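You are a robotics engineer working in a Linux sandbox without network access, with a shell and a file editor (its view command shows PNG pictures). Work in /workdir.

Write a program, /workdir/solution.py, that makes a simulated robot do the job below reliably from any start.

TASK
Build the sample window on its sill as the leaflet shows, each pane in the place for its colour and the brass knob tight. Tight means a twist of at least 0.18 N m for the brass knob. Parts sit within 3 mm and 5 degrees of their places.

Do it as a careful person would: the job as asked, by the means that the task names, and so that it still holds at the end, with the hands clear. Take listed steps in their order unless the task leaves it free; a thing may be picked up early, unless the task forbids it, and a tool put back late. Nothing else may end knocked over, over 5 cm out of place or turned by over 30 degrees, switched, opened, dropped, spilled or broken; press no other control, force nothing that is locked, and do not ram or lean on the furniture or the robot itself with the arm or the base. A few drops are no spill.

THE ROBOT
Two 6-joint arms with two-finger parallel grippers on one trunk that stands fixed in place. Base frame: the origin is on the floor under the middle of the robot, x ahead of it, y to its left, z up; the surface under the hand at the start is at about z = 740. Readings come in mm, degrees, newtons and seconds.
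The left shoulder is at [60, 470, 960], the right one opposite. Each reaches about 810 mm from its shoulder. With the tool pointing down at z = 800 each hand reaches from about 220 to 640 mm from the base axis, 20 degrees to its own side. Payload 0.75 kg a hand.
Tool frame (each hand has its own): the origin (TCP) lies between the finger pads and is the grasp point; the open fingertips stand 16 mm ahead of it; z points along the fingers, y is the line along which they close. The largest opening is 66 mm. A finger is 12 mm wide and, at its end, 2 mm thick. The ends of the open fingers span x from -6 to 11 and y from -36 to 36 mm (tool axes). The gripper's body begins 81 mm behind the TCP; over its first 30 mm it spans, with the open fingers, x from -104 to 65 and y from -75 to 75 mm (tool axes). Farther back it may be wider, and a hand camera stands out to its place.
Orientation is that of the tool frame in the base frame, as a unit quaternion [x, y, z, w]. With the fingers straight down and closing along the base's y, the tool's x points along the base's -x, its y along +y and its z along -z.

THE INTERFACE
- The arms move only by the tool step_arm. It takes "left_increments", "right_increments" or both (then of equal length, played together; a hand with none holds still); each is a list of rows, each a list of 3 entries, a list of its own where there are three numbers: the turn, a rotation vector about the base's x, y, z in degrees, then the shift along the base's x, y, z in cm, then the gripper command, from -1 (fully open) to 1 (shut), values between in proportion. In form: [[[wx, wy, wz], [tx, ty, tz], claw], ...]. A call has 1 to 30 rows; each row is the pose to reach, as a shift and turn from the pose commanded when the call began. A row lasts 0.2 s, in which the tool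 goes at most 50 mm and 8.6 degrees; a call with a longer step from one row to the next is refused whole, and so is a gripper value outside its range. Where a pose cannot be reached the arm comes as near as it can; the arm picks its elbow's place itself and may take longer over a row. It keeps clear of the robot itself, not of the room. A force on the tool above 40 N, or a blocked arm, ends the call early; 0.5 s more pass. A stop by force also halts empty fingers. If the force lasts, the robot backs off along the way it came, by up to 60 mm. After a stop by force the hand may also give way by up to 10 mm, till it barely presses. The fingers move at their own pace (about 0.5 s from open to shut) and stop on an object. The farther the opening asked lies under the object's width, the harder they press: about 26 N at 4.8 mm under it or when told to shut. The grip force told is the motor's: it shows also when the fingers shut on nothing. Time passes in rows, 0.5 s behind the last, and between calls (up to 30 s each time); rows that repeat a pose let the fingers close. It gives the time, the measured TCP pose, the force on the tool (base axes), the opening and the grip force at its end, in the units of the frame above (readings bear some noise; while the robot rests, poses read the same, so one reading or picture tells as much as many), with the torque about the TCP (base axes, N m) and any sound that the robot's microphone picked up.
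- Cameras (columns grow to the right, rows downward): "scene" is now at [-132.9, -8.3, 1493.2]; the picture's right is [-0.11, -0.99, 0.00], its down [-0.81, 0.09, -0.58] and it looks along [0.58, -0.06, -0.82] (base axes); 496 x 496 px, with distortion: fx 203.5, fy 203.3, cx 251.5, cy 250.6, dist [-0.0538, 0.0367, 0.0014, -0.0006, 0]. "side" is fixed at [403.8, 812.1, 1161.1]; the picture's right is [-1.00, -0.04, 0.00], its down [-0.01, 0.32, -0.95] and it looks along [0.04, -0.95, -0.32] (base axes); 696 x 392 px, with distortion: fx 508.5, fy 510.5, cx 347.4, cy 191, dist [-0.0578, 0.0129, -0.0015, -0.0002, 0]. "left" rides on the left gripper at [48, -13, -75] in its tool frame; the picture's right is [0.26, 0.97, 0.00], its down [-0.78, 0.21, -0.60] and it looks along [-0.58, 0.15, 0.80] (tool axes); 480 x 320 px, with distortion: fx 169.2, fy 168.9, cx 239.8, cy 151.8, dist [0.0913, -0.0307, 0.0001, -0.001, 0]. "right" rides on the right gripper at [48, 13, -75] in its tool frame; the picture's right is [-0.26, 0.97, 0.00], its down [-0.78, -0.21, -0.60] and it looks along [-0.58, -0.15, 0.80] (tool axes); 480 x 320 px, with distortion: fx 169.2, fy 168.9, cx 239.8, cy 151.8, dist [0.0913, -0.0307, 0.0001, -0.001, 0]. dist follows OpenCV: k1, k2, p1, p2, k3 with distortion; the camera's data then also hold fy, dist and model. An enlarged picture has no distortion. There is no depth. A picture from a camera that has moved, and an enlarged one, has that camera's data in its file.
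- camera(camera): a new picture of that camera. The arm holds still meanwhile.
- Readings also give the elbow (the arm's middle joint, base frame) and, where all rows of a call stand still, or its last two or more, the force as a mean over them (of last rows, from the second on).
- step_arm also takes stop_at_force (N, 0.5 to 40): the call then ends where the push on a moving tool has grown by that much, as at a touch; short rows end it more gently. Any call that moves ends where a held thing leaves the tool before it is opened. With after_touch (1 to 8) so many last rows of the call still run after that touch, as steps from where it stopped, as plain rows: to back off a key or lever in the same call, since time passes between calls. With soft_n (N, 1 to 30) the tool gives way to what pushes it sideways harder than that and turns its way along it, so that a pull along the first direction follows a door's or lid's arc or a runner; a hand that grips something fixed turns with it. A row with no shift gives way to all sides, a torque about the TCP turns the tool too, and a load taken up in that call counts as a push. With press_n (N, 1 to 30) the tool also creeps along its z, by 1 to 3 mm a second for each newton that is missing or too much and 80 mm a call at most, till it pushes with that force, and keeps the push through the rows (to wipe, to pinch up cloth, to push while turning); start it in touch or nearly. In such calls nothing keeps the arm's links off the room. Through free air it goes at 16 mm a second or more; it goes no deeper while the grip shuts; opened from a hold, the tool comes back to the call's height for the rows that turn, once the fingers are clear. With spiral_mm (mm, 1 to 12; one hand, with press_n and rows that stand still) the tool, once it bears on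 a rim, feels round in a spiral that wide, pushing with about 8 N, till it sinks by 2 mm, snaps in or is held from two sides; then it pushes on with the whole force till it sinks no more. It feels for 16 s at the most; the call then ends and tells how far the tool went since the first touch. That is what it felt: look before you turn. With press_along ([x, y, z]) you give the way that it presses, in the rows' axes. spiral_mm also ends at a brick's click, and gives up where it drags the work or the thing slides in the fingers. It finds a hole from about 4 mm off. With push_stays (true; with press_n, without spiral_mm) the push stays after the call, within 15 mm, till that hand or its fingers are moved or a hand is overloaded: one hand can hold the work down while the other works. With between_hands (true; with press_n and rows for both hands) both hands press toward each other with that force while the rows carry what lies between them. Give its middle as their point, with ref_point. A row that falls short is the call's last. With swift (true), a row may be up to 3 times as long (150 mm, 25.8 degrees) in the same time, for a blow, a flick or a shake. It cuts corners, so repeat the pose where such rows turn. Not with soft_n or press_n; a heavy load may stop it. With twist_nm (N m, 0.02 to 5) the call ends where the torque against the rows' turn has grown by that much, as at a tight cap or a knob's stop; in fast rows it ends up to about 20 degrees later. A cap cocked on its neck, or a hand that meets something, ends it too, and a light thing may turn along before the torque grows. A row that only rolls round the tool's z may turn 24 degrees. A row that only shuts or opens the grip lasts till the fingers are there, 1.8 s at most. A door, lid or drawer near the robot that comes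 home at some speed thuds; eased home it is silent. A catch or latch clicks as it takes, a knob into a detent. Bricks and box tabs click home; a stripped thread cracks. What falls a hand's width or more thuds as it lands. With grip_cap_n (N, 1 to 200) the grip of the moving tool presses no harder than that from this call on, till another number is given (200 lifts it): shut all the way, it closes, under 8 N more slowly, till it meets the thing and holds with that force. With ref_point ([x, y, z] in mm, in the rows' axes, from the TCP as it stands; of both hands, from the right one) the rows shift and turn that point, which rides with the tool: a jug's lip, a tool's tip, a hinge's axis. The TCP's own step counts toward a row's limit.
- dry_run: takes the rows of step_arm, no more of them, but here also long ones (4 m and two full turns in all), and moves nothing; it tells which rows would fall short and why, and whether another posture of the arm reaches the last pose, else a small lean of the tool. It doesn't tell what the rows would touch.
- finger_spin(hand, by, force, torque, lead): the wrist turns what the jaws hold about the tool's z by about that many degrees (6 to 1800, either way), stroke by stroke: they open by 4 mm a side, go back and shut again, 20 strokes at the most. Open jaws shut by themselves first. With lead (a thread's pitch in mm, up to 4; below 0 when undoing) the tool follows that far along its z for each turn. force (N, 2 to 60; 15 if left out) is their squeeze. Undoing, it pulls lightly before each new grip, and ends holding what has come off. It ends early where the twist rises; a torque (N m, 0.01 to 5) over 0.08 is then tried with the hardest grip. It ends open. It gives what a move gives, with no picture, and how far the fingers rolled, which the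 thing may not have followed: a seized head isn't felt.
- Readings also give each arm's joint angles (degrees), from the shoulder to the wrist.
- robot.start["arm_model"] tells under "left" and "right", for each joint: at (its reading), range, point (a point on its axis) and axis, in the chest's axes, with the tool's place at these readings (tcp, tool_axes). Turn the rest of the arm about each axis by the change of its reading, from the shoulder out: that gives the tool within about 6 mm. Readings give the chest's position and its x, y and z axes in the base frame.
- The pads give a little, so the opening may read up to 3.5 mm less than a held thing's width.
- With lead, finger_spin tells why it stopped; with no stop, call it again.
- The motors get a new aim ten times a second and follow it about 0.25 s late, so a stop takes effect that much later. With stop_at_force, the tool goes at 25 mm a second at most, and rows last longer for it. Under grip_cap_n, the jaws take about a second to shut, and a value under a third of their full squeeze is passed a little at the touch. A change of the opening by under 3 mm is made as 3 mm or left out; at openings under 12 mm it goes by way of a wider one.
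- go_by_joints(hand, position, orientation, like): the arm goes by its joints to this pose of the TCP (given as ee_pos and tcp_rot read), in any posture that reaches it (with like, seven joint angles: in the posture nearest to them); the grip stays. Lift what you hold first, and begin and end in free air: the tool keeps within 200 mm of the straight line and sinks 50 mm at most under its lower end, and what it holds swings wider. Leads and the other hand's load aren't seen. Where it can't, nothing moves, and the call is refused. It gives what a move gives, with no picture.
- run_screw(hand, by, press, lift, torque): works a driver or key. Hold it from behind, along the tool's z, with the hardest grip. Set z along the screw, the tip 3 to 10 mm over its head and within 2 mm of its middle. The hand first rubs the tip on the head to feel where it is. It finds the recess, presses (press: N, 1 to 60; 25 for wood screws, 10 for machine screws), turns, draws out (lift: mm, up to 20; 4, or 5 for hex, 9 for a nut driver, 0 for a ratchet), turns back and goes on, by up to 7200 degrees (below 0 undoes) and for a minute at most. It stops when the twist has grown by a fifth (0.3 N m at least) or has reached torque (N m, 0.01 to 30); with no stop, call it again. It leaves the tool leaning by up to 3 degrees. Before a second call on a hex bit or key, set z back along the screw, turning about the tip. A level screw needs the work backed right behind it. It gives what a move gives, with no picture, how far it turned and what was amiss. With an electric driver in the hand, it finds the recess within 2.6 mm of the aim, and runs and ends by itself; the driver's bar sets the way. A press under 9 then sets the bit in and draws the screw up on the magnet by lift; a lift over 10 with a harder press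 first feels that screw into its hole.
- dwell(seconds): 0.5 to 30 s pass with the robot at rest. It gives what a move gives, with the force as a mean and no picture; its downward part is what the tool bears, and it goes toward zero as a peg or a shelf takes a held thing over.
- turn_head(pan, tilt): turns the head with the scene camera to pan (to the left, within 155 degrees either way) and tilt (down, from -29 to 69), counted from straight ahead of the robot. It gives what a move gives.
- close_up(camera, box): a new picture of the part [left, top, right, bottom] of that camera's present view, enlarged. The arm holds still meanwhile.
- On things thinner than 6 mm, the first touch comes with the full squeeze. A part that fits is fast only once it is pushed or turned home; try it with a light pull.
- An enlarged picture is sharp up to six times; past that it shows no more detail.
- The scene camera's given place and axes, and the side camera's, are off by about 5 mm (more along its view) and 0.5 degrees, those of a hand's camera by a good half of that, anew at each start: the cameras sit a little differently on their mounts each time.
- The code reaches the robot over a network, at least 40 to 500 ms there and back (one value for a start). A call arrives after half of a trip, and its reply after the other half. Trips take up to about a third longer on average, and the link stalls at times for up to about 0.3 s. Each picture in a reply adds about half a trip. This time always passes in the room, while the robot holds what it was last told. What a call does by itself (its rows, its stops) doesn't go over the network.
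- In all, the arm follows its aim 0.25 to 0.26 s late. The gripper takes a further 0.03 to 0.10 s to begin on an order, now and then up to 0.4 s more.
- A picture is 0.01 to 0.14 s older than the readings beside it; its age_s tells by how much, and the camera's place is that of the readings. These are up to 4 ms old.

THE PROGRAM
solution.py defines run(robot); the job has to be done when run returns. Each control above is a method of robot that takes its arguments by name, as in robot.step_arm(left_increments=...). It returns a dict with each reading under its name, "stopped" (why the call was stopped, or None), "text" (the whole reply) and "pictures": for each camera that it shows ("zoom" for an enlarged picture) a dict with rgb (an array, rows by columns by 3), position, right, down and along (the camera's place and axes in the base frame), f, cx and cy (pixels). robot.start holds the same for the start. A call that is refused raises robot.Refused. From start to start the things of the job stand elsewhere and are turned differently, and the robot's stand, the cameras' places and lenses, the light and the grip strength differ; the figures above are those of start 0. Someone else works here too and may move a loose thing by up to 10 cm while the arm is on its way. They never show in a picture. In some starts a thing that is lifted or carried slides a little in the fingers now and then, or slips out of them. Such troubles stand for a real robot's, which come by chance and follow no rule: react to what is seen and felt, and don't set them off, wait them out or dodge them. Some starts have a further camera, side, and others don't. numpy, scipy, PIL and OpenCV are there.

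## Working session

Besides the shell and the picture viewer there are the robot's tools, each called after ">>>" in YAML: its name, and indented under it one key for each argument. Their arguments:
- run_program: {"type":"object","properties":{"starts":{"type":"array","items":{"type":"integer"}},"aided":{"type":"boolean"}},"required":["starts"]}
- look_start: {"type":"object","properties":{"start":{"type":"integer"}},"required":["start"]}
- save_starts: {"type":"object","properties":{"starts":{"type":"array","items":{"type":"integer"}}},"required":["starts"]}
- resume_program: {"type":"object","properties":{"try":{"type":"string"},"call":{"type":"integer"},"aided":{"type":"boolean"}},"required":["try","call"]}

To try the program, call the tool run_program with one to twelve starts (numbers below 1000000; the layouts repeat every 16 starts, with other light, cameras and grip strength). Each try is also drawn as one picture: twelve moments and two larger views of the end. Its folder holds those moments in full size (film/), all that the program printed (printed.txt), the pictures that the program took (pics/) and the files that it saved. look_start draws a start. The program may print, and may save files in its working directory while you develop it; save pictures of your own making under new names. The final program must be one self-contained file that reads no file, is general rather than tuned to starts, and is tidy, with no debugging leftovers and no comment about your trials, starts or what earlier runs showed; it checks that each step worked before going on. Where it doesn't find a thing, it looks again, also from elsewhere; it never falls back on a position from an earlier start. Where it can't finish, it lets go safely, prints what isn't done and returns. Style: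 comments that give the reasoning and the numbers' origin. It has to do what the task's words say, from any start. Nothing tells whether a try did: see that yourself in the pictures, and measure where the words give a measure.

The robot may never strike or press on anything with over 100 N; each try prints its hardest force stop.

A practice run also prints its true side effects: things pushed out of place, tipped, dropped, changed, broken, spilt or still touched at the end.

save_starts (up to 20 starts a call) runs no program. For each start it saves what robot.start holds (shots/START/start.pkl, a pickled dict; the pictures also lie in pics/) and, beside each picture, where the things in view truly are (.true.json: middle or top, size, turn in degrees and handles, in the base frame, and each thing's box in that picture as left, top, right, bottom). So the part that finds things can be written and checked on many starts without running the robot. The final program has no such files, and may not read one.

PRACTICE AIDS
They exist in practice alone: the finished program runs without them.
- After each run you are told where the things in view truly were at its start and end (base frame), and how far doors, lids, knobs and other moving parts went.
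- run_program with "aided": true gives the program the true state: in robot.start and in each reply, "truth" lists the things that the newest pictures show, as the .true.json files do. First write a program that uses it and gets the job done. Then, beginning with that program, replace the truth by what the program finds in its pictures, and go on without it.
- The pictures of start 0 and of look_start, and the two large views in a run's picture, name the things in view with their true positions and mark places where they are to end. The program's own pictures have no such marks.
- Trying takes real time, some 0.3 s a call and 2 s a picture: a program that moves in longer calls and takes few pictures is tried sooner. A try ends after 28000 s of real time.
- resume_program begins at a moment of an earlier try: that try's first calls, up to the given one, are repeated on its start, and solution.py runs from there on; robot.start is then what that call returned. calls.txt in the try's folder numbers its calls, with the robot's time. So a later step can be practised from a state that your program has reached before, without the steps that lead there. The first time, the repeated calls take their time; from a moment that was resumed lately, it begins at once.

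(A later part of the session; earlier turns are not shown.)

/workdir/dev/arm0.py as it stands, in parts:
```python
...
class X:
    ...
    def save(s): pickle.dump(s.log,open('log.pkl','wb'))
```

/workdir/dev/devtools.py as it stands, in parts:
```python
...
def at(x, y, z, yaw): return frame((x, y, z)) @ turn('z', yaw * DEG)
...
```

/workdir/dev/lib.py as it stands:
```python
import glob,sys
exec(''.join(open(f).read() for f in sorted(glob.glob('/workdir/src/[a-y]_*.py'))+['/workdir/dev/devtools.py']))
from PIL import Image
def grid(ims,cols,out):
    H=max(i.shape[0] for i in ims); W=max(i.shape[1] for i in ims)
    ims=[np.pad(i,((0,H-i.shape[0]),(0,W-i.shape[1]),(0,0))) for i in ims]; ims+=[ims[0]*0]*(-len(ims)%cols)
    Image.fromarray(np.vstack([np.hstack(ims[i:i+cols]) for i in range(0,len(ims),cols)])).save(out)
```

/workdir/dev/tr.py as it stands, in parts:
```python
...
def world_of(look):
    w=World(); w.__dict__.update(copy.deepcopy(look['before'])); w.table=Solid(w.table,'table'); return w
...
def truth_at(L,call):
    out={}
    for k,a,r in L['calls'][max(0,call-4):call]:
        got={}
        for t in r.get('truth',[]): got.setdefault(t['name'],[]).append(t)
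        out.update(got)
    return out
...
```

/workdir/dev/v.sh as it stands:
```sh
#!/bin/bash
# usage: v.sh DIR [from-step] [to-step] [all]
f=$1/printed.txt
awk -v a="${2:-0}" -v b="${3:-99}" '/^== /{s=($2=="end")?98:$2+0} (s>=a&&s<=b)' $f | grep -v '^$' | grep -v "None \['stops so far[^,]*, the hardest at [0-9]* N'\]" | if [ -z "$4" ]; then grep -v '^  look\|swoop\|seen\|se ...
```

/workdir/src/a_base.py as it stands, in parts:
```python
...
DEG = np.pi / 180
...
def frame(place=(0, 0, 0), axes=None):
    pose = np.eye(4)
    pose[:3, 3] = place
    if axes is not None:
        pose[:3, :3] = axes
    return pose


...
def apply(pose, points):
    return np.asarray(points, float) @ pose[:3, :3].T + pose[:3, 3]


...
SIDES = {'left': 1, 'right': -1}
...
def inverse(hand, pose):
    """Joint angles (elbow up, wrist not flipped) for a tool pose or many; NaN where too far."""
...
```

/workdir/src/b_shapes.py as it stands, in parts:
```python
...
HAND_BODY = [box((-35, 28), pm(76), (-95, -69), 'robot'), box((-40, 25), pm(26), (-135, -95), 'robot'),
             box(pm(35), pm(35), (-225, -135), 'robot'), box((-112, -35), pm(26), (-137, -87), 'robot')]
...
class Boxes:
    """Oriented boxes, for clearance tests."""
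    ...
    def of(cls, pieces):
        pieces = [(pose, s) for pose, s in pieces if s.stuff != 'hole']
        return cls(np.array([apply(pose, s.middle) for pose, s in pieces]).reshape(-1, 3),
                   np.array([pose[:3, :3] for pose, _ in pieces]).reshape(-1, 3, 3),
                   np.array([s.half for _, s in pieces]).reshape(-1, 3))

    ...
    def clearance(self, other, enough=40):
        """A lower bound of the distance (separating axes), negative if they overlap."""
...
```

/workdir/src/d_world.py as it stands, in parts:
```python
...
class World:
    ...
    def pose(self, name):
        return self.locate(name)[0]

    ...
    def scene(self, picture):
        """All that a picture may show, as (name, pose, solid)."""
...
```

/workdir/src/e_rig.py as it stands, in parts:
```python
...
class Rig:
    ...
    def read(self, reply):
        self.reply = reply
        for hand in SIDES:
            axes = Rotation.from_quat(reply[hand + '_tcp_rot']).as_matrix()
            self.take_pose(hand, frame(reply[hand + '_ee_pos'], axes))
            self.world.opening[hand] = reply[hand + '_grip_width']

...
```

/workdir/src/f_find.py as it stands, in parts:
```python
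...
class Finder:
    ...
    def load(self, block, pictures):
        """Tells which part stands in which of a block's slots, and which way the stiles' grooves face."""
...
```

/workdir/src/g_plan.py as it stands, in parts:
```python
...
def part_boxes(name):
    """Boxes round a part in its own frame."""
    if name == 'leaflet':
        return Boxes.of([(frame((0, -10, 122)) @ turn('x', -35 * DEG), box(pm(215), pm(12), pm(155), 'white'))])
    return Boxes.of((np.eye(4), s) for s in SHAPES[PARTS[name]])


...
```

```bash
cd /workdir && for s in 37 38 41 43; do echo "=== $s"; W=170 dev/v.sh runs/027_start$s | grep -v '^== \|   left \[\|stops 0 slips\| seat cost\| pass cost' | head -60; done
```

```text
=== 37
SETBACK the left arm has no free way
   MOVED second bar 0.0253104141039373 [-35.7  -46.2   -0.2   -0.06  -0.01 -22.27]
SETBACK the second bar is not where it was
   SHIFTED green 0.5179615399036914 0.6804942542957799 [ 0.18  0.72 -0.02  0.06  0.19  0.02]
strokes R w27 at(0,16) tilt 45 az 0 camdn 130.0
   #939 step_arm stopped in row 7 (right hand): the torque grew by the amount asked; the commanded pose is now the measured one ['stopped in row 7 (right hand): the torqu
   stroke 15 turned 6.19 height -0.7 stops 1 slips 0 27.8
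   #948 step_arm stopped in row 9 (right hand): the torque grew by the amount asked; the commanded pose is now the measured one ['stopped in row 9 (right hand): the torqu
   stroke 23 turned 6.25 height -0.6 stops 2 slips 0 28.4
   #958 step_arm stopped in row 17 (right hand): the held thing left the tool; the commanded pose is now the measured one ['stopped in row 17 (right hand): the held thing
   stroke 129 turned 6.61 height -0.7 stops 3 slips 1 22.0
   #968 step_arm stopped in row 6 (right hand): the held thing left the tool; the commanded pose is now the measured one ['stopped in row 6 (right hand): the held thing l
   stroke 101 turned 6.89 height -0.7 stops 4 slips 2 21.8
   stroke 125 turned 7.24 height -0.8 stops 4 slips 3 27.8
   knob height -1.2562606632562847
=== 38
fetch knob L w27 at(0,20) tilt 25 az -34 camdn [260. 180.]
   laid [ 0.47 -0.27 -0.05 -0.2  -0.1   0.05]
   #324 step_arm stopped in row 6 (right hand): the force on the tool passed its limit at 40 N (the readings are from after the stop); the commanded pose is now the measu
SETBACK the right hand does not get to its place
strokes L w27 at(0,16) tilt 5 az 180 camup 330.0
   #877 step_arm stopped in row 18 (left hand): the torque grew by the amount asked; the commanded pose is now the measured one ['stops so far: 1, the hardest at 40 N', '
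   stroke 50 turned 6.55 height -0.8 stops 1 slips 0 25.0
   #886 step_arm stopped in row 3 (left hand): the torque grew by the amount asked; the commanded pose is now the measured one ['stops so far: 1, the hardest at 40 N', 's
   stroke 6 turned 6.57 height -1.2 stops 2 slips 0 25.1
   stroke 329 turned 7.48 height -1.4 stops 2 slips 1 24.9
   stroke 329 turned 8.40 height -1.5 stops 2 slips 2 25.0
   stroke 329 turned 9.31 height -1.4 stops 2 slips 3 25.1
   knob height -1.567224982190055
=== 41
fetch first bar R w44 at(17,8) tilt 35 az 54 camdn [ 320. -100.]
   laid [-0.84  2.22  1.67  0.56  0.09 -0.15]
SETBACK the first bar is not where it was
strokes R w27 at(0,16) tilt 35 az 0 camdn 144.99999999999997
   #1003 step_arm stopped in row 6 (right hand): the torque grew by the amount asked; the commanded pose is now the measured one ['stopped in row 6 (right hand): the torq
   stroke 12 turned 6.09 height 0.5 stops 1 slips 0 32.7
   stroke 145 turned 6.49 height 1.3 stops 1 slips 0 32.7
   stroke 144 turned 6.89 height 0.8 stops 1 slips 0 32.7
   #1033 step_arm stopped in row 15 (right hand): the torque grew by the amount asked; the commanded pose is now the measured one ['stopped in row 15 (right hand): the to
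   stroke 39 turned 7.00 height 0.8 stops 2 slips 0 32.8
   stroke 142 turned 7.39 height 0.4 stops 2 slips 1 32.8
   stroke 143 turned 7.79 height 0.8 stops 2 slips 2 33.2
   stroke 144 turned 8.19 height 0.1 stops 2 slips 3 33.0
SETBACK the right arm cannot reach there
   #1061 step_arm None ['right hand out of reach, approached as far as the arm can: row 7 (row 7: the arm is stretched; short by 5.0 mm and 0.0 degrees)']
strokes R w27 at(0,16) tilt 40 az 0 camdn 144.99999999999997
   #1080 step_arm stopped in row 4 (right hand): the torque grew by the amount asked; the commanded pose is now the measured one ['stopped in row 4 (right hand): the torq
   stroke 9 turned 0.02 height -0.8 stops 1 slips 0 33.1
   #1091 step_arm stopped in row 4 (right hand): the torque grew by the amount asked; the commanded pose is now the measured one ['stopped in row 4 (right hand): the torq
   stroke 7 turned 0.04 height -1.2 stops 2 slips 0 32.7
   stroke 144 turned 0.44 height -1.4 stops 2 slips 1 32.8
   stroke 144 turned 0.84 height -1.7 stops 2 slips 2 33.6
   stroke 144 turned 1.24 height -1.4 stops 2 slips 3 33.1
   knob height -1.964332869384748
   #1125 step_arm None ['right hand out of reach, approached as far as the arm can: row 1 (row 1: the arm is stretched; short by 7.0 mm and 1.0 degrees)']
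SETBACK the right arm was stopped on its way
=== 43
fetch knob L w27 at(0,20) tilt 25 az -24 camdn [290.  20.]
   laid [ 1.3   0.56 -0.68  0.07 -0.3   0.23]
pull pane block [-58.95 -11.2   -0.08]
   pulled [  0.5  -58.2    0.31  -0.01  -0.06  -0.44]
strokes L w27 at(0,16) tilt 45 az 0 camdn 144.99999999999997
   #1047 step_arm stopped in row 24 (left hand): the torque grew by the amount asked; the commanded pose is now the measured one ['stopped in row 24 (left hand): the torq
   stroke 64 turned 6.23 height -0.9 stops 1 slips 0 24.0
SETBACK the left hand does not get to its place
strokes L w27 at(0,16) tilt 45 az 0 camdn 144.99999999999997
   #1076 step_arm stopped in row 17 (left hand): the torque grew by the amount asked; the commanded pose is now the measured one ['stopped in row 17 (left hand): the torq
   stroke 46 turned 0.13 height -1.5 stops 1 slips 0 23.9
   stroke 143 turned 0.52 height -1.4 stops 1 slips 0 23.4
   #1093 step_arm stopped in row 18 (left hand): the torque grew by the amount asked; the commanded pose is now the measured one ['stopped in row 18 (left hand): the torq
   stroke 50 turned 0.66 height -1.1 stops 2 slips 0 24.3
   stroke 143 turned 1.06 height -1.2 stops 2 slips 1 24.3
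   stroke 143 turned 1.46 height -1.3 stops 2 slips 2 24.0
   #1120 step_arm stopped in row 25 (left hand): the held thing left the tool; the commanded pose is now the measured one ['stopped in row 25 (left hand): the held thing 
   stroke 68 turned 1.65 height -1.3 stops 3 slips 3 16.9
   knob height -0.7983700085169403
push [58.4  12.76 -0.  ] True
   #1135 step_arm stopped in row 5 (right hand): the force on the tool passed its limit at 40 N (the readings are from after the stop); the commanded pose is now the meas
SETBACK the right hand does not get to its place
   MOVED pane block 0.24048088944582757 [-0.82  3.42 -0.18  0.01  0.09  0.23]
push [55.16 11.3  -0.  ] True
   #1150 step_arm stopped in row 5 (right hand): the force on the tool passed its limit at 40 N (the readings are from after the stop); the commanded pose is now the meas
SETBACK the right hand does not get to its place
   MOVED pane block 0.16772362260044046 [-2.16  4.24 -0.12  0.06  0.11 -0.22]
push [52.03  7.95 -0.  ] True
push [-2.55 -5.23 -0.  ] False
```

```bash
cd /workdir && cat > dev/calls.py <<'E'
exec(open('/workdir/dev/lib.py').read())
L=pickle.load(open(sys.argv[1]+'/log.pkl','rb')); a,b=int(sys.argv[2]),int(sys.argv[3]); names=sys.argv[4:]
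off=int(os.environ.get('OFF',0))
for i in range(a,b+1):
    k,arg,r=L['calls'][i-1-off]
    if k in('close_up','camera'):
        t=[(t['name'][-6:],t['centre'],t['yaw']) for t in r.get('truth',[]) if any(n in t['name'] for n in names)]
        if t and L['calls'][i-off][0]!='close_up': print(i,'   ',t)
        continue
    h='left' if 'left_increments' in arg or arg.get('hand')=='left' else 'right'; rows=arg.get(h+'_increments',[])
    print(i,k[:4],h[0],len(rows),{x:v for x,v in arg.items() if x in('twist_nm','stop_at_force','soft_n')} or '', 'claw %.2f'%rows[-1][2] if rows else '',r[h+'_ee_pos'],'F',r[h+'_contact_force'],'M',r[h+'_moment'],'w',r[h+'_grip_width'],r[h+'_gripper_force'],(r['stopped'] or '')[:70])
E
python3 dev/calls.py runs/027_start42 888 935 knob sill
```

```text
888 step r 3  claw -0.16 [422.2, -6.8, 963.3] F [3.3, 7.6, 2.7] M [-0.3, 0.02, -0.25] w 37.9 0.0 
889 step r 25  claw -0.16 [424.1, -10.1, 950.5] F [14.1, 10.3, 1.9] M [-0.21, 0.23, 0.25] w 37.9 0.0 
891     [('s knob', [425.0, -10.0, 947.0], -92.0), ('w sill', [425.0, -10.0, 755.0], -90.0)]
892 step r 4  claw -0.16 [423.2, -9.2, 951.3] F [-11.4, -8.7, -4.0] M [0.26, -0.23, -0.26] w 37.9 0.1 
893 step r 4  claw 1.00 [422.8, -9.6, 949.1] F [16.8, 11.3, 2.7] M [-0.11, 0.24, 0.25] w 26.3 21.1 
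894 step r 30 {'twist_nm': 0.18} claw 1.00 [423.1, -4.3, 960.5] F [-2.8, -8.5, -0.4] M [0.43, -0.11, 0.41] w 23.9 21.2 
895 step r 24 {'twist_nm': 0.18} claw 1.00 [428.9, -11.7, 965.5] F [4.3, -0.8, -0.4] M [-0.12, 0.02, 0.13] w 22.0 21.4 
896 step r 3  claw -0.16 [421.7, -6.1, 964.5] F [-3.4, -10.5, -3.4] M [0.14, -0.19, 0.22] w 37.9 0.1 
897 step r 25  claw -0.16 [421.2, -9.3, 951.9] F [-9.6, -7.4, -3.6] M [0.06, -0.2, -0.13] w 37.9 0.1 
899     [('s knob', [425.0, -10.0, 947.0], -99.0), ('w sill', [425.0, -10.0, 755.0], -90.0)]
900 step r 4  claw -0.16 [422.8, -9.0, 956.1] F [-3.2, -2.2, -0.3] M [0.15, -0.07, -0.13] w 37.9 0.2 
901 step r 4  claw -0.16 [422.8, -9.8, 947.9] F [10.0, 6.5, 1.2] M [-0.15, 0.19, 0.15] w 37.9 0.1 
902 step r 4  claw -0.16 [422.9, -8.9, 952.5] F [11.1, 8.8, 2.1] M [-0.14, 0.24, 0.22] w 37.9 0.1 
903 step r 4  claw 1.00 [423.0, -9.1, 952.3] F [10.5, 7.3, 2.7] M [-0.13, 0.21, 0.16] w 27.2 21.3 
904 step r 30 {'twist_nm': 0.18} claw 1.00 [424.0, -3.5, 963.0] F [-2.0, -9.0, -0.2] M [0.39, -0.14, 0.4] w 23.8 20.8 
905 step r 24 {'twist_nm': 0.18} claw 1.00 [434.2, -14.3, 973.6] F [8.8, 16.1, 4.5] M [-0.19, 0.26, -0.35] w 0.0 16.5 stopped in row 24 (right hand): the held thing left the tool; the comm
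906 step r 3  claw -0.16 [433.2, -14.3, 974.0] F [-7.7, -19.5, -4.2] M [0.32, 0.0, 0.29] w 37.9 0.1 
907 step r 26  claw -0.16 [423.0, -8.0, 973.7] F [-10.3, -7.8, -2.8] M [-0.06, -0.12, -0.02] w 37.9 0.1 
909     [('s knob', [425.0, -10.0, 947.0], -101.0), ('w sill', [425.0, -10.0, 755.0], -90.0)]
910 step r 8  claw -0.16 [423.5, -7.3, 967.8] F [5.1, 4.3, 0.1] M [0.02, 0.06, 0.08] w 37.9 0.1 
911 step r 7  claw -0.16 [424.1, -7.5, 967.1] F [-4.3, -2.6, -4.8] M [0.23, -0.2, -0.24] w 37.9 0.0 
912 step r 7  claw -0.16 [425.2, -7.7, 970.7] F [-8.8, -6.9, -5.5] M [0.19, -0.22, -0.25] w 37.9 0.0 
913 step r 7  claw -0.16 [424.9, -7.8, 972.2] F [5.2, 3.4, -0.1] M [0.02, 0.14, 0.09] w 37.9 0.0 
914 step r 8  claw -0.16 [425.9, -7.1, 969.8] F [4.3, 2.2, 0.2] M [-0.03, 0.04, 0.01] w 37.9 0.1 
915 step r 7  claw -0.16 [425.8, -7.4, 967.6] F [-5.5, -3.7, -2.7] M [0.05, -0.03, -0.06] w 37.9 0.1 
916 step r 7  claw -0.16 [425.8, -7.2, 964.3] F [-11.2, -8.4, -4.5] M [0.24, -0.25, -0.24] w 37.9 0.0 
917 step r 6  claw -0.16 [426.2, -7.1, 961.5] F [15.4, 12.6, 3.1] M [-0.19, 0.28, 0.25] w 37.9 0.0 
918 step r 15  claw -0.16 [447.7, -30.1, 1003.4] F [13.2, 8.9, 3.6] M [-0.24, 0.21, 0.22] w 37.9 0.0 
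919 step r 24  claw -0.16 [333.0, -447.8, 1105.2] F [-0.6, 1.9, 1.6] M [-0.14, 0.01, -0.05] w 37.9 0.1 
922     [('s knob', [425.0, -10.0, 947.0], -101.0)]
923 step r 3  claw -0.32 [332.9, -447.9, 1104.8] F [-2.8, -0.8, -0.8] M [0.09, 0.02, 0.06] w 43.0 0.1 
924 step r 24  claw -0.32 [443.7, -33.1, 992.7] F [-3.4, -2.2, -1.4] M [-0.1, 0.1, 0.13] w 43.0 0.0 
927     [('s knob', [425.0, -10.0, 947.0], -101.0), ('w sill', [425.0, -10.0, 755.0], -90.0)]
928 step r 9  claw -0.32 [434.1, -19.7, 976.6] F [-1.1, -1.4, 0.2] M [-0.02, 0.05, -0.02] w 43.0 0.1 
929 step r 5  claw -0.32 [432.7, -21.2, 970.5] F [-9.1, -7.3, -3.8] M [0.15, 0.04, -0.04] w 43.0 0.1 
931     [('s knob', [425.0, -10.0, 947.0], -101.0), ('w sill', [425.0, -10.0, 755.0], -90.0)]
932 step r 8  claw -0.32 [423.6, -9.2, 954.5] F [-5.7, -3.4, -2.0] M [-0.02, -0.23, -0.14] w 43.0 0.0 
933 step r 4  claw -0.32 [423.0, -9.8, 953.7] F [8.8, 6.7, 2.4] M [-0.1, 0.26, 0.18] w 43.0 0.0 
934 step r 4  claw 1.00 [423.1, -10.0, 953.6] F [9.9, 7.4, 1.9] M [-0.11, 0.22, 0.23] w 27.2 21.2 
935 step r 30 {'twist_nm': 0.18} claw 1.00 [407.8, -13.6, 953.5] F [-1.0, 0.2, 0.3] M [-0.2, 0.01, -0.06] w 0.0 16.3 stopped in row 30 (right hand): the held thing left the tool; the comm
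```

```bash
cd /workdir && python3 dev/calls.py runs/027_start39 100 112 knob; W=200 dev/v.sh runs/027_start39 3 3 all | grep -v '^  look' | head -30;  python3 dev/calls.py runs/027_start39 140 163 knob
```

```text
100     [('s knob', [573.0, 4.0, 752.0], -34.0)]
101 step l 7  claw -0.32 [560.5, 18.7, 781.3] F [0.3, 0.0, 0.0] M [0.07, 0.12, 0.05] w 43.0 0.0 
104     [('s knob', [573.0, 4.0, 752.0], -34.0)]
105 step l 8  claw -0.32 [572.5, 13.1, 763.0] F [-8.8, 9.8, -0.6] M [-0.36, -0.2, -0.03] w 43.0 0.1 
106 step l 4  claw -0.32 [573.7, 12.1, 765.3] F [-5.5, 5.4, -2.1] M [-0.2, -0.28, -0.06] w 43.0 0.0 
107 step l 6  claw 1.00 [574.0, 12.8, 766.2] F [-11.6, 12.1, 0.8] M [-0.32, -0.16, -0.06] w 26.9 32.8 
108 step l 15  claw 1.00 [571.9, 13.2, 794.5] F [8.8, -9.9, 0.1] M [0.31, 0.28, 0.11] w 0.0 24.9 stopped in row 9 (left hand): the held thing left the tool; the comman
109 step l 4  claw 0.52 [572.3, 13.7, 794.5] F [2.9, -1.8, 0.4] M [0.04, 0.11, 0.01] w 16.1 0.0 
110 step l 15  claw 0.52 [553.2, 23.4, 848.9] F [-8.4, 10.4, -3.2] M [-0.28, -0.18, -0.04] w 16.1 0.0 
111 step l 30  claw 0.52 [333.1, 436.4, 1157.1] F [10.3, 0.5, 6.3] M [0.14, -0.31, 0.26] w 16.1 0.1 
112 step l 5  claw 0.52 [348.5, 440.1, 1125.1] F [8.8, 3.5, 4.8] M [-0.09, 0.11, -0.07] w 16.1 0.1 
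== 03 (call 79, 187 s)
fetch knob R w27 at(0,20) tilt 35 az 45 camdn [260.  20.]
   search knob 5.4 0.26
   search knob 5.5 0.23
   MOVED knob 0.4260035300653885 [   1.1     0.52    0.33    0.26   -0.03 -104.28]
SETBACK the right arm cannot reach there
   search post block 4.8 0.24
   search pane block 4.0 0.28
   search rail 4.9 0.34
   search first bar 4.0 0.3
   search second bar 4.8 0.19
   search knob 4.7 0.27
fetch knob L w27 at(0,20) tilt 35 az -29 camdn [260.  60.]
   search knob 5.1 0.24
   search knob 5.2 0.23
   width 26.9 32.8 off [ 0.27  1.23  0.79 -0.15 -0.05  0.32]
   #108 step_arm stopped in row 9 (left hand): the held thing left the tool; the commanded pose is now the measured one ['stopped in row 9 (left hand): the held thing left the tool; the commanded pose
SETBACK the knob slipped out of the left hand
   search post block 3.8 0.24
   search pane block 4.0 0.28
   search rail 5.0 0.34
   search first bar 4.0 0.3
   search second bar 4.6 0.2
   search knob 4.6 0.27
fetch knob L w27 at(0,20) tilt 30 az -22 camup [290.  20.]
   search knob 5.6 0.28
   search knob 5.7 0.24
   width 27.1 33.0 off [ 0.21 -0.19 -1.28 -0.04 -0.32 -0.09]
SETBACK the left hand does not get to its place
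   search post block 4.4 0.25
141     [('s knob', [577.0, 8.0, 797.0], -36.0)]
142 step l 30  claw 1.00 [391.6, 67.1, 912.6] F [10.0, -11.6, -4.3] M [-0.2, -0.26, -0.06] w 27.1 32.7 
143 step l 30  claw 1.00 [314.6, 71.9, 919.4] F [9.3, -12.8, -3.7] M [-0.07, -0.23, 0.05] w 27.1 33.3 
144 step l 18  claw 1.00 [303.5, 47.4, 818.3] F [1.3, -2.6, -2.3] M [0.01, -0.03, -0.04] w 27.1 32.8 
147     [('s knob', [298.0, 41.0, 799.0], -129.0)]
148 step l 14  claw 1.00 [301.6, 46.6, 785.7] F [-2.6, 2.5, -1.8] M [-0.12, -0.09, 0.07] w 27.1 33.1 
149 step l 9  claw 1.00 [301.7, 45.6, 782.9] F [-6.1, 6.9, -3.0] M [-0.25, -0.31, 0.19] w 27.1 32.8 
150 step l 9  claw 1.00 [302.8, 43.8, 781.4] F [-6.4, 7.2, -2.5] M [-0.12, -0.18, 0.15] w 27.1 32.4 
151 step l 9  claw 1.00 [302.9, 42.2, 779.7] F [-5.3, 5.1, -1.7] M [-0.15, -0.19, 0.14] w 27.1 32.8 
152 step l 8  claw 1.00 [302.6, 39.6, 778.1] F [-4.2, 3.7, -3.5] M [-0.02, -0.19, 0.07] w 27.1 32.9 
153 step l 8  claw 1.00 [301.0, 38.1, 776.5] F [-3.3, 3.5, -3.2] M [-0.19, -0.31, 0.23] w 27.1 32.5 
154 step l 7  claw 1.00 [299.4, 38.2, 775.3] F [-3.4, 4.1, -3.0] M [-0.15, -0.21, 0.16] w 27.1 32.6 
155 step l 7  claw 1.00 [298.8, 35.9, 773.2] F [-2.9, 2.4, -3.4] M [-0.17, -0.31, 0.21] w 27.1 33.5 
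156 step l 15  claw 1.00 [300.1, 41.5, 814.5] F [6.5, -7.8, -2.2] M [0.21, 0.32, -0.19] w 27.1 33.1 
157 step l 30  claw 1.00 [372.9, 412.1, 1096.5] F [12.4, 0.1, 1.2] M [0.22, -0.24, 0.22] w 27.1 33.1 
158 step l 7  claw 1.00 [351.4, 437.2, 1116.2] F [1.6, -0.6, 2.7] M [0.05, 0.27, -0.08] w 27.1 33.0 
161     [('s knob', [354.0, 431.0, 1098.0], 96.0)]
162 step l 3  claw -0.21 [351.8, 438.0, 1114.8] F [-0.3, 1.9, 1.0] M [-0.07, 0.34, -0.2] w 40.2 0.1 
163 step l 30  claw -0.21 [495.4, 265.2, 934.0] F [-11.2, 4.3, 1.3] M [-0.1, 0.18, -0.36] w 40.2 0.0 
```

```bash
cd /workdir && python3 dev/calls.py runs/027_start39 252 268 stile; echo;  python3 dev/calls.py runs/027_start38 314 326 ; W=150 dev/v.sh runs/027_start38 10 10 all | head -12; echo; python3 dev/calls.py runs/027_start43 1128 1136 "pane block"
```

```text
252 step l 12  claw -0.21 [554.4, 214.0, 947.8] F [3.2, -2.2, -2.1] M [0.03, -0.35, 0.19] w 40.0 0.1 
255     [(' stile', [569.0, 197.0, 837.0], -73.0), (' stile', [436.0, 155.0, 837.0], 107.0)]
256 step l 8  claw -0.21 [559.4, 208.8, 936.2] F [-7.6, 2.2, -0.6] M [-0.05, -0.36, 0.18] w 40.0 0.0 
257 step l 6  claw -0.21 [561.5, 210.0, 935.6] F [1.0, -0.3, 3.4] M [-0.09, -0.39, 0.15] w 39.8 0.1 
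258 step l 5  claw -0.21 [561.8, 210.5, 935.6] F [7.1, -2.5, 7.1] M [-0.06, -0.09, 0.0] w 39.8 0.0 
259 step l 5  claw -0.21 [564.6, 211.8, 935.0] F [1.1, 0.0, 7.0] M [-0.07, -0.36, 0.09] w 40.0 0.0 
260 step l 5  claw -0.21 [565.5, 213.4, 934.8] F [-6.8, 1.6, 6.3] M [0.03, -0.61, 0.23] w 40.0 0.1 
263     [(' stile', [575.0, 200.0, 838.0], -74.0), (' stile', [436.0, 155.0, 837.0], 107.0)]
264 step l 9  claw -0.21 [572.5, 207.3, 933.7] F [12.5, -2.9, 20.7] M [0.2, -0.25, -0.09] w 40.0 0.0 
265 step l 8  claw -0.21 [570.7, 207.0, 933.6] F [-9.5, 5.5, 18.8] M [-0.07, -0.89, 0.28] w 40.2 0.5 
266 step l 8  claw -0.21 [571.7, 206.2, 934.0] F [0.9, -0.1, 3.0] M [0.11, 0.0, -0.07] w 39.8 0.0 stopped in row 7 (left hand): the force on the tool passed its limit a
267 step l 15  claw -0.21 [565.6, 207.4, 951.7] F [9.8, -2.7, 2.5] M [-0.02, 0.34, -0.22] w 40.0 0.1 
268 step l 30  claw -0.21 [402.4, 418.7, 1085.6] F [12.4, 0.8, 3.4] M [-0.03, -0.32, 0.24] w 40.0 0.0 

317 step r 3  claw 0.36 [424.0, -0.1, 932.9] F [-7.5, -6.3, -4.4] M [0.12, -0.31, -0.12] w 21.0 0.1 
318 step r 29  claw 0.36 [404.6, -347.1, 834.2] F [-3.3, 0.1, 0.0] M [-0.15, -0.07, -0.05] w 21.0 0.0 
322 step r 9  claw 0.36 [411.7, -332.6, 833.7] F [-8.7, -7.0, 23.9] M [-4.45, -0.17, -0.8] w 21.0 0.0 
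323 step r 7  claw 0.36 [410.2, -329.4, 833.4] F [-8.3, -5.2, 29.3] M [-4.48, -0.28, -0.76] w 21.0 0.0 
324 step r 7  claw 0.36 [410.1, -329.1, 833.9] F [-1.2, 0.1, 2.3] M [-0.95, -0.02, -0.28] w 21.0 0.1 stopped in row 6 (right hand): the force on the tool passed its limit 
325 step r 15  claw 0.36 [409.2, -363.1, 857.4] F [6.1, -3.0, -1.8] M [0.19, 0.1, 0.32] w 21.0 0.0 
326 step r 30  claw 0.36 [358.1, -435.6, 1080.9] F [2.2, 1.8, -6.7] M [0.06, -0.29, -0.22] w 21.0 0.0 
== 10 (call 316, 498 s)
frosted R w5 at(42,28) tilt 61 az 90 camup pass cost 5.9
  look 76 (#321) 0.3s s r r blue 110 0.54, first bar 100 0.83, frosted 193 0.61, green 117 0.56, pane block 283 0.67, rail 13 0.85, right 90 0.80, sec
  look 77 (#321) 0.3s s r r blue 110 0.54, first bar 103 0.83, frosted 193 0.62, green 117 0.56, pane block 278 0.69, rail 13 0.85, right 89 0.81, sec
   #324 step_arm stopped in row 6 (right hand): the force on the tool passed its limit at 40 N (the readings are from after the stop); the commanded p
SETBACK the right hand does not get to its place
  look 78 (#330) 0.1s s s s blue 58 0.57, bronze 27 0.62, far stile 39 0.91, first bar 91 0.74, frosted 36 0.38, green 56 0.57, knob 51 0.63, mullion 
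   search post block 6.9 0.3
  look 79 (#330) 0.2s s s s blue 58 0.57, bronze 27 0.62, far stile 39 0.91, first bar 91 0.75, frosted 36 0.38, green 56 0.57, knob 50 0.62, mullion 
  look 80 (#330) 0.1s s s s blue 58 0.57, bronze 27 0.62, far stile 39 0.91, first bar 91 0.75, frosted 36 0.38, green 56 0.57, knob 50 0.62, mullion 
   search pane block 3.9 0.32
  look 81 (#330) 0.2s s s s blue 58 0.58, bronze 27 0.62, far stile 39 0.91, first bar 91 0.75, frosted 37 0.40, green 55 0.56, knob 50 0.62, mullion 

1128 step r 20  claw -1.00 [424.7, -220.5, 801.6] F [4.9, 3.1, -1.2] M [-0.18, 0.31, -0.04] w 66.1 0.1 
1131     [(' block', [529.0, -203.0, 750.0], -80.0)]
1132 step r 11  claw -1.00 [433.0, -217.8, 775.4] F [-2.8, -0.2, 20.1] M [-1.02, 0.38, -0.36] w 66.1 0.0 
1133 step r 6  claw -1.00 [433.5, -217.6, 775.6] F [-1.8, 1.5, 23.2] M [-1.24, 0.26, -0.31] w 66.1 0.0 
1134 step r 6  claw -1.00 [434.1, -217.5, 775.6] F [-13.6, -7.1, 27.3] M [-0.99, -0.25, -0.43] w 66.1 0.0 
1135 step r 6  claw -1.00 [434.0, -217.2, 775.8] F [-2.1, -1.0, 2.7] M [0.07, -0.21, -0.07] w 66.1 0.0 stopped in row 5 (right hand): the force on the tool passed its limit 
1136 step r 15  claw -1.00 [431.9, -217.7, 816.2] F [-7.4, -5.7, -2.4] M [0.27, -0.25, -0.04] w 66.1 0.1 
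```

```bash
cd /workdir && W=150 dev/v.sh runs/027_start39 7 7 all | head -8;  W=100 dev/v.sh runs/027_start43 18 18 all | head -5; python3 - <<'E'
import cv2,numpy as np,re
def find(d,call):
    return [int(m.group(1)) for m in re.finditer(r'look (\d+) \(#(\d+)\)',open(d+'/printed.txt').read()) if int(m.group(2))==call][-1]
ims=[cv2.imread('%s/look%03d.jpg'%(d,find(d,c))) for d,c in (('runs/027_start39',255),('runs/027_start39',263),('runs/027_start38',321),('runs/027_start43',1131))]
W=max(i.shape[1] for i in ims)
cv2.imwrite('/tmp/a.png',np.vstack([np.pad(i,((0,2),(0,W-i.shape[1]),(0,0))) for i in ims]))
E
```

```text
== 07 (call 247, 506 s)
far stile L w24 at(0,132) tilt 30 az -73 camup seat cost 1.1
  look 92 (#255) 0.2s s l l far stile 165 0.91, first bar 31 0.68, knob 75 0.05, left 73 0.77, near stile 97 0.71, post block 132 0.85, rail 53 0.60, 
  look 93 (#263) 0.1s s l l far stile 128 0.16, first bar 33 0.63, knob 83 0.02, left 102 0.65, near stile 90 0.70, post block 154 0.71, rail 59 0.60,
  look 94 (#263) 0.3s s l l far stile 125 0.56, first bar 33 0.65, knob 82 0.03, left 103 0.65, near stile 90 0.71, post block 155 0.74, rail 59 0.61,
   SHIFTED far stile 0.1624156134373438 0.5608044962190377 [-0.31 -2.31  0.38  0.11 -0.87  0.6 ]
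   #266 step_arm stopped in row 7 (left hand): the force on the tool passed its limit at 40 N (the readings are from after the stop); the commanded po
SETBACK the left hand does not get to its place
== 18 (call 1125, 2168 s)
push [58.4  12.76 -0.  ] True
  look 252 (#1131) 0.2s s r r first bar 6 0.26, near stile 27 0.34, pane block 656 0.69, rail 40 0.2
  look 253 (#1131) 0.3s s r r first bar 6 0.26, near stile 27 0.34, pane block 657 0.69, rail 40 0.2
   #1135 step_arm stopped in row 5 (right hand): the force on the tool passed its limit at 40 N (the
```

View /tmp/a.png

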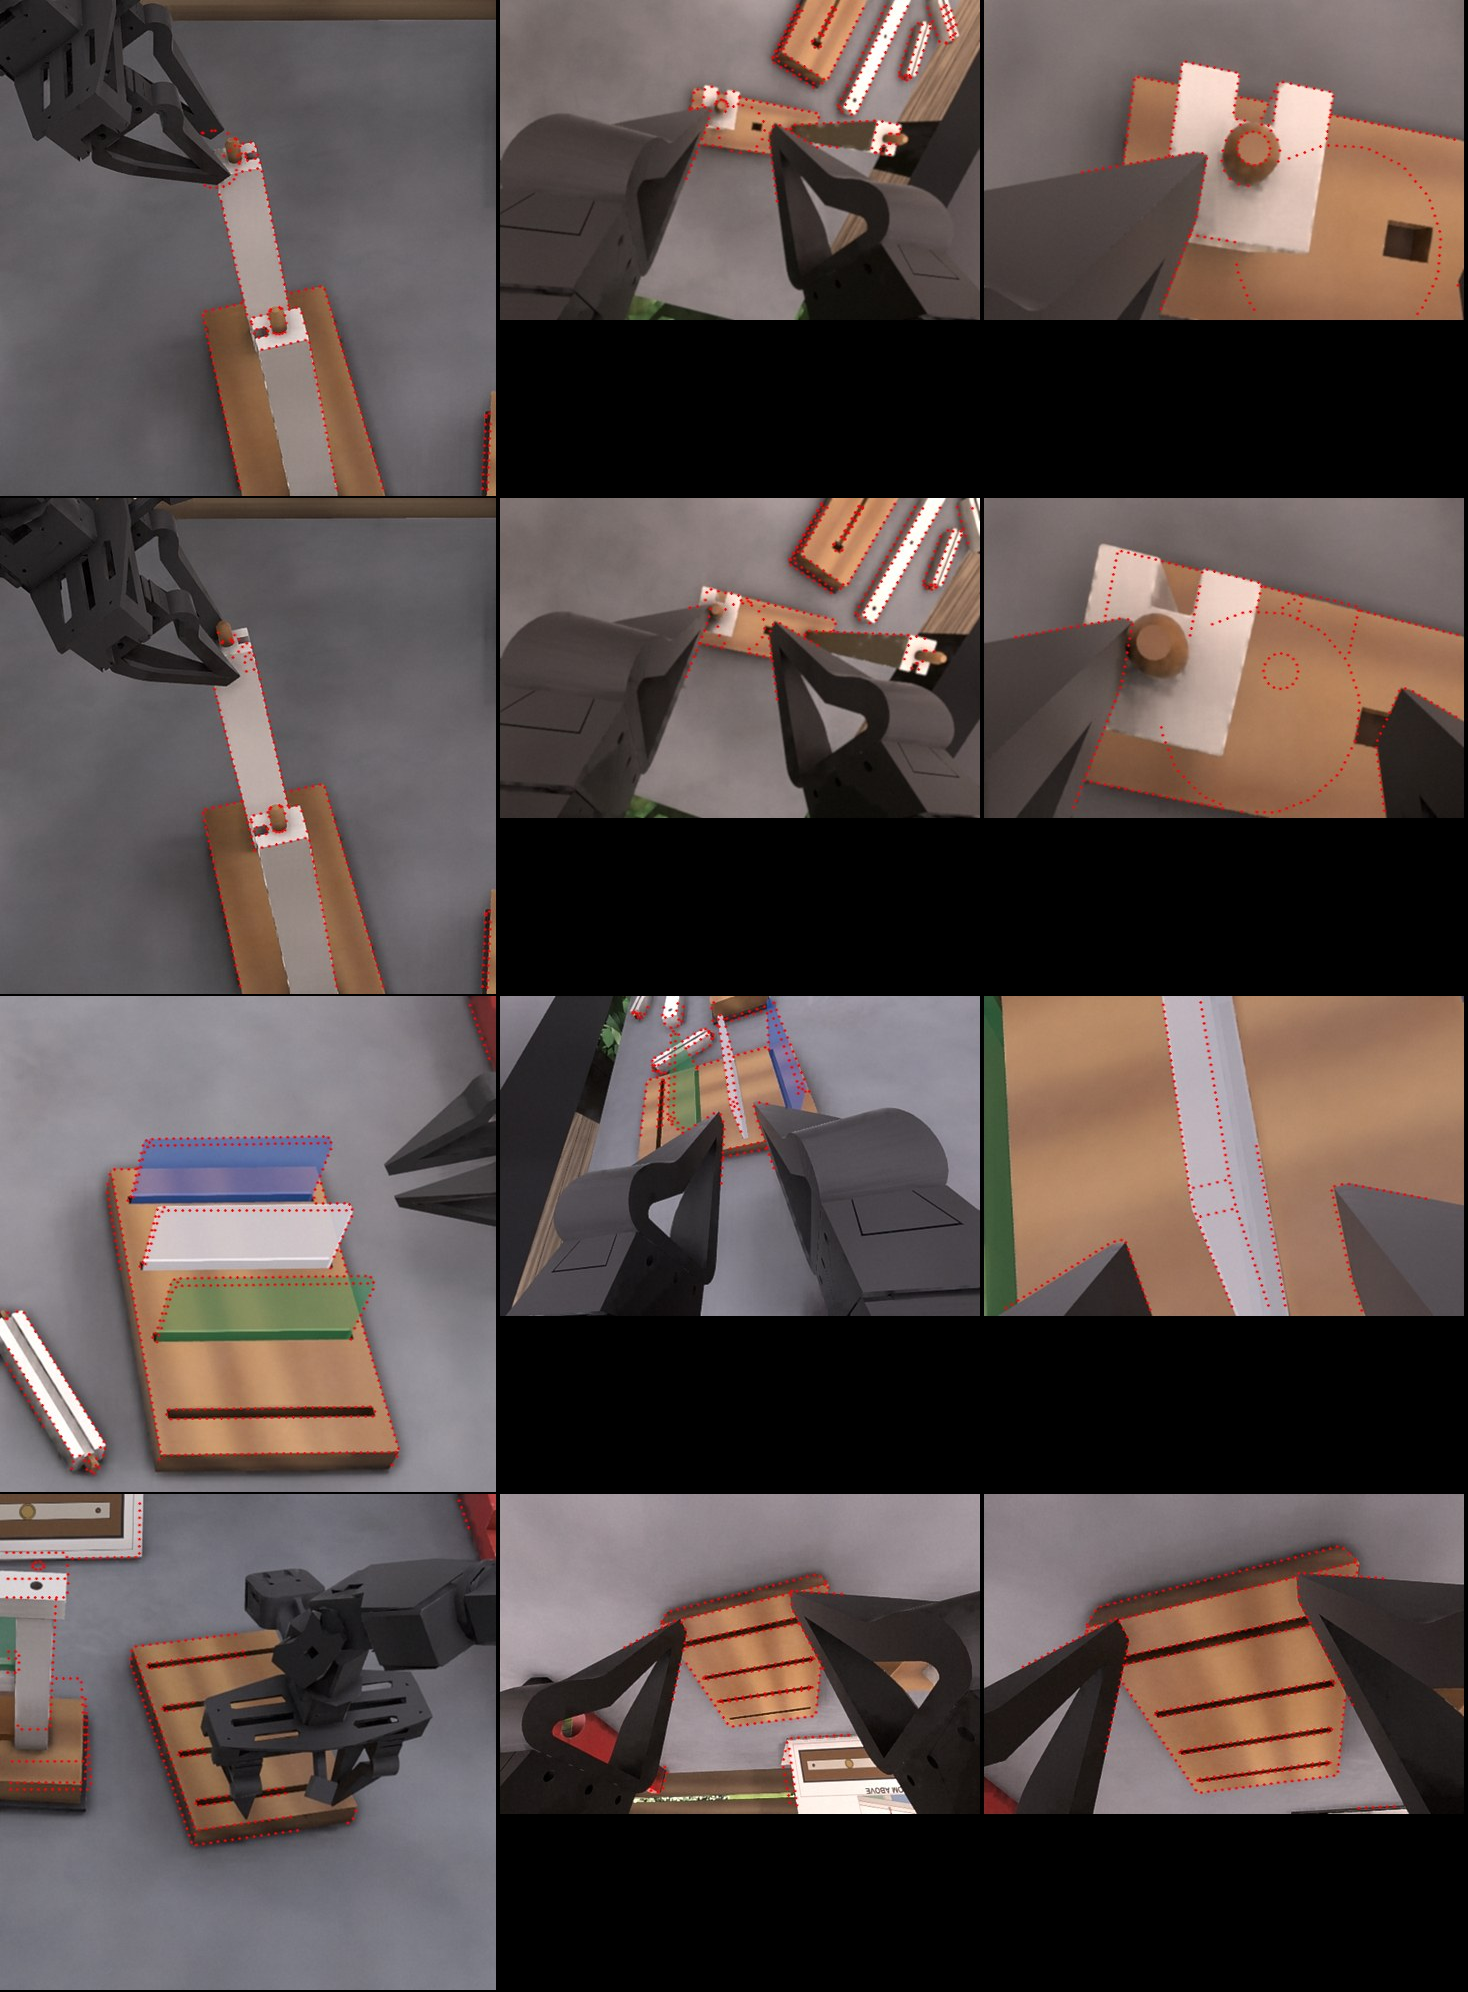

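```bash
cd /workdir && cat > dev/resets.py <<'E'
exec(open('/workdir/dev/lib.py').read())
for d in sys.argv[1:]:
    L=pickle.load(open(d+'/log.pkl','rb')); C={}; hist={h:[] for h in SIDES}; marks=[]
    for i,(k,a,r) in enumerate(L['calls']):
        if k not in('step_arm','go_by_joints'): continue
        h='left' if 'left_increments' in a or a.get('hand')=='left' else 'right'
        M=frame(r[h+'_ee_pos'],Rotation.from_quat(r[h+'_tcp_rot']).as_matrix())
        if k=='go_by_joints': C[h]=frame(a['position'],Rotation.from_quat(a['orientation']).as_matrix()); marks.append((h,len(hist[h]),i+1,None))
        elif h in C:
            w,t,_=a[h+'_increments'][-1]; C[h]=frame(C[h][:3,3]+np.array(t)*10,Rotation.from_rotvec(w,degrees=True).as_matrix()@C[h][:3,:3])
            if 'now the measured' in r['text']: C[h]=M; marks.append((h,len(hist[h]),i+1,r['stopped'].split(': ')[1][:22]))
        else: continue
        hist[h].append(np.r_[(C[h]-M)[:3,3],(inverse(h,C[h])-inverse(h,M))/DEG])
    for h,n,i,why in marks:
        if why:
            end=min([m[1] for m in marks if m[0]==h and m[1]>n]+[n+9,len(hist[h])]); H=np.array(hist[h])
            if end>n+2: print(d[-2:],i,why,'| before',H[n-8:n].mean(0)[2:6].round(1),'after',H[n+2:end].mean(0).round(1),end-n-2)
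E
python3 dev/resets.py runs/027_start*; python3 - <<'E'
import json,glob
for t in json.load(open(sorted(glob.glob('shots/*/pics/*scene.true.json'))[0])) if 0 else []: pass
f=sorted(glob.glob('/workdir/shots/*/**/*scene*.true.json',recursive=True))[0]; d=json.load(open(f))
for t in (d if isinstance(d,list) else d['things']): print({k:v for k,v in t.items() if k!='box'})
E
```

```text
37 939 the torque grew by the | before [16.7  0.1 -1.1 -0.8] after [-1.2 -0.2  6.3  0.2 -1.   0.6 -0.5 -0.2 -0.3] 5
37 948 the torque grew by the | before [ 6.1  0.1 -0.8  0.3] after [-1.3  0.3  0.1  0.2 -0.9  1.4 -0.4 -1.  -0. ] 6
37 958 the held thing left th | before [ 0.1  0.2 -0.7  1.1] after [ 0.6  1.6  8.   0.3 -2.4  3.2 -0.3 -2.8 -2.4] 6
37 968 the held thing left th | before [ 5.5  0.2 -1.7  2.4] after [-2.1  2.7  2.3  0.6 -2.1  3.4 -0.5 -2.7 -1.5] 7
38 324 the force on the tool  | before [11.4  0.3 -0.7 -0.4] after [-0.3  0.3  2.5 -0.1 -1.1  1.   0.8 -0.7 -0.5] 7
38 877 the torque grew by the | before [18.3 -0.  -1.7 -0.4] after [ 0.1 -0.1  3.2  0.4 -0.8  0.7 -1.1 -0.9  1. ] 5
38 886 the torque grew by the | before [ 4.1  0.3 -0.7  0.4] after [-0.4 -0.4  5.3 -0.  -1.7  1.9 -0.2 -1.8  1. ] 7
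39 108 the held thing left th | before [17.2  0.  -1.2 -0.4] after [-3.4  0.8 -5.9 -0.1 -2.2  4.5  1.3 -4.  -0. ] 7
39 266 the force on the tool  | before [-19.7   0.6   0.1   4.2] after [ 0.1 -0.6 -1.3  0.1 -1.4  2.7 -1.5 -3.2  1.7] 7
41 1003 the torque grew by the | before [16.4 -0.  -1.2 -0.8] after [-1.5  0.6  5.1  0.1 -1.6  2.1  0.  -1.3  0.1] 7
41 1033 the torque grew by the | before [ 6.2 -0.  -2.2  3. ] after [-1.2 -1.2  0.8 -0.  -1.9  3.1 -0.1 -2.  -0.1] 7
41 1080 the torque grew by the | before [17.8 -0.  -1.3 -0.8] after [-1.4 -0.3  4.3  0.1 -1.3  1.5 -0.3 -0.8 -0.5] 7
41 1091 the torque grew by the | before [ 3.8  0.1 -1.1  1.3] after [-0.6  0.2  2.3 -0.  -1.6  2.5  0.3 -1.9  1.2] 7
42 905 the held thing left th | before [15.6  0.2 -1.1 -0.9] after [ 0.7 -0.2  4.1 -0.1 -3.2  5.5  0.3 -4.1 -4. ] 7
42 935 the held thing left th | before [-1.9 -0.1 -2.3  4.6] after [-14.7  14.6  -1.8   2.2  -1.7   3.3  -0.5  -3.4  -1.7] 7
42 966 the held thing left th | before [-3.1  0.8 -1.9  3.6] after [-0.2 -0.2 -4.7 -0.1  0.1  0.9  0.1 -0.6 -0.1] 7
43 1047 the torque grew by the | before [16.4  0.1 -1.  -1. ] after [-1.9  1.4  8.4  0.2 -3.3  4.2 -1.2 -2.3 -1.4] 7
43 1076 the torque grew by the | before [ 3.1  0.  -2.6  3.8] after [ 1.3  3.5  2.6  0.4 -1.8  2.5 -0.2 -1.6  0.7] 7
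43 1093 the torque grew by the | before [ 3.2  0.4 -1.9  2.6] after [ 1.3  2.7  3.5  0.4 -1.8  2.4 -0.4 -1.7 -0.1] 7
43 1120 the held thing left th | before [ 4.   0.4 -1.9  2.4] after [ 2.2  4.5 -4.3  0.3  0.1  0.9  0.2 -1.2  0.4] 2
43 1135 the force on the tool  | before [ 3.5 -0.1 -0.2 -0.1] after [-3.5  0.1 -9.7  0.3  0.8  0.4 -0.3 -0.7 -0.3] 7
43 1150 the force on the tool  | before [-8.1  0.3  0.6  0.3] after [ 0.2 -1.2 -2.   0.  -0.1  0.4 -0.4 -0.6  0.2] 7
{'name': 'window stile', 'centre': [646.0, 276.0, 837.0], 'size': [26.0, 24.0, 183.0], 'yaw': -80.0, 'tilt': 0, 'foot_top_z': [746.0, 929.0]}
{'name': 'window mullion', 'centre': [577.0, 264.0, 845.0], 'size': [26.0, 24.0, 199.0], 'yaw': -80.0, 'tilt': 0, 'foot_top_z': [746.0, 945.0]}
{'name': 'window stile', 'centre': [508.0, 252.0, 837.0], 'size': [26.0, 24.0, 183.0], 'yaw': 100.0, 'tilt': 0, 'foot_top_z': [746.0, 929.0]}
{'name': 'frosted pane', 'centre': [563.0, -293.0, 781.0], 'size': [111.0, 5.0, 72.0], 'yaw': -88.0, 'tilt': 0, 'foot_top_z': [745.0, 817.0]}
{'name': 'bronze pane', 'centre': [463.0, -296.0, 781.0], 'size': [111.0, 5.0, 72.0], 'yaw': -88.0, 'tilt': 0, 'foot_top_z': [745.0, 817.0]}
{'name': 'tinted pane', 'centre': [613.0, -291.0, 781.0], 'size': [111.0, 5.0, 72.0], 'yaw': -88.0, 'tilt': 0, 'foot_top_z': [745.0, 817.0]}
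{'name': 'solar pane', 'centre': [513.0, -294.0, 781.0], 'size': [111.0, 5.0, 72.0], 'yaw': -88.0, 'tilt': 0, 'foot_top_z': [745.0, 817.0]}
{'name': 'glazing bar', 'centre': [359.0, 83.0, 748.0], 'size': [111.0, 20.0, 16.0], 'yaw': -92.0, 'tilt': 0, 'foot_top_z': [740.0, 756.0]}
{'name': 'glazing bar', 'centre': [336.0, -92.0, 748.0], 'size': [111.0, 20.0, 16.0], 'yaw': -134.0, 'tilt': 0, 'foot_top_z': [740.0, 756.0]}
{'name': 'head rail', 'centre': [427.0, -16.0, 749.0], 'size': [290.0, 28.0, 18.0], 'yaw': -96.0, 'tilt': 0, 'foot_top_z': [740.0, 758.0]}
{'name': 'brass knob', 'centre': [412.0, 176.0, 752.0], 'size': [28.0, 28.0, 24.0], 'yaw': 57.0, 'tilt': 0, 'foot_top_z': [740.0, 763.0]}
{'name': 'post block', 'centre': [577.0, 264.0, 754.0], 'size': [80.0, 210.0, 28.0], 'yaw': -80.0, 'tilt': 0, 'foot_top_z': [740.0, 768.0]}
{'name': 'window sill', 'centre': [525.0, -10.0, 755.0], 'size': [340.0, 100.0, 30.0], 'yaw': -90.0, 'tilt': 0, 'foot_top_z': [740.0, 770.0]}
{'name': 'pane block', 'centre': [538.0, -294.0, 750.0], 'size': [130.0, 200.0, 20.0], 'yaw': -88.0, 'tilt': 0, 'foot_top_z': [740.0, 760.0]}
```

```bash
cd /workdir && cat > /tmp/x.py <<'E'
__name__='x'; exec(open('/workdir/dev/tr.py').read())
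L=pickle.load(open('runs/027_start38/log.pkl','rb')); w=world_of(L['looks'][77]); r=L['calls'][322][2]; h='right'
w.joints[h]=inverse(h,frame(r[h+'_ee_pos'],Rotation.from_quat(r[h+'_tcp_rot']).as_matrix()))
T=w.pose(h); print(T); print('level',w.pose('level')[:3,3],w.pose('level')[:3,0]); print([t for t in truth_at(L,10).items() if 'level' in t[0]])
for s in HAND_BODY:
    c=apply(T,s.corners); print(c[np.argsort(c[:,2])[:2]].round(0).tolist(), Boxes.of([(T,s)]).clearance(part_boxes('level').at(w.pose('level'))))
E
python3 /tmp/x.py
```

```text
[[  -0.04    1.      0.02  407.95]
 [   0.49    0.      0.87 -326.4 ]
 [   0.87    0.05   -0.49  836.86]
 [   0.      0.      0.      1.  ]]
level [ 660.22 -480.4   740.26] [-1.    0.03 -0.  ]
[('spirit level', [{'name': 'spirit level', 'centre': [640.0, -480.0, 766.0], 'size': [450.0, 22.0, 52.0], 'yaw': -2.0, 'tilt': 0, 'foot_top_z': [740.0, 792.0]}])]
[[332.0, -404.0, 837.0], [484.0, -403.0, 844.0]] 40
[[382.0, -429.0, 848.0], [434.0, -429.0, 850.0]] 40
[[372.0, -461.0, 871.0], [442.0, -461.0, 875.0]] 40
[[385.0, -457.0, 781.0], [437.0, -457.0, 784.0]] -1.3999199683140091
```

```bash
cd /workdir && ls runs/027_start43 | grep -v 'look\|state' ; ls runs/027_start43/film; python3 -c "
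from PIL import Image
i=Image.open('runs/027_start43/film.png'); print(i.size); w,h=i.size; i.crop((0,int(h*.55),w,h)).save('/tmp/a.png')"
```

```text
calls.txt
film
film.png
log.pkl
pics
printed.txt
solution.py
00_0s.png
01_77s.png
02_135s.png
03_231s.png
04_373s.png
05_517s.png
06_802s.png
07_1053s.png
08_1302s.png
09_1604s.png
10_1882s.png
11_2271s.png
(1280, 1000)
```

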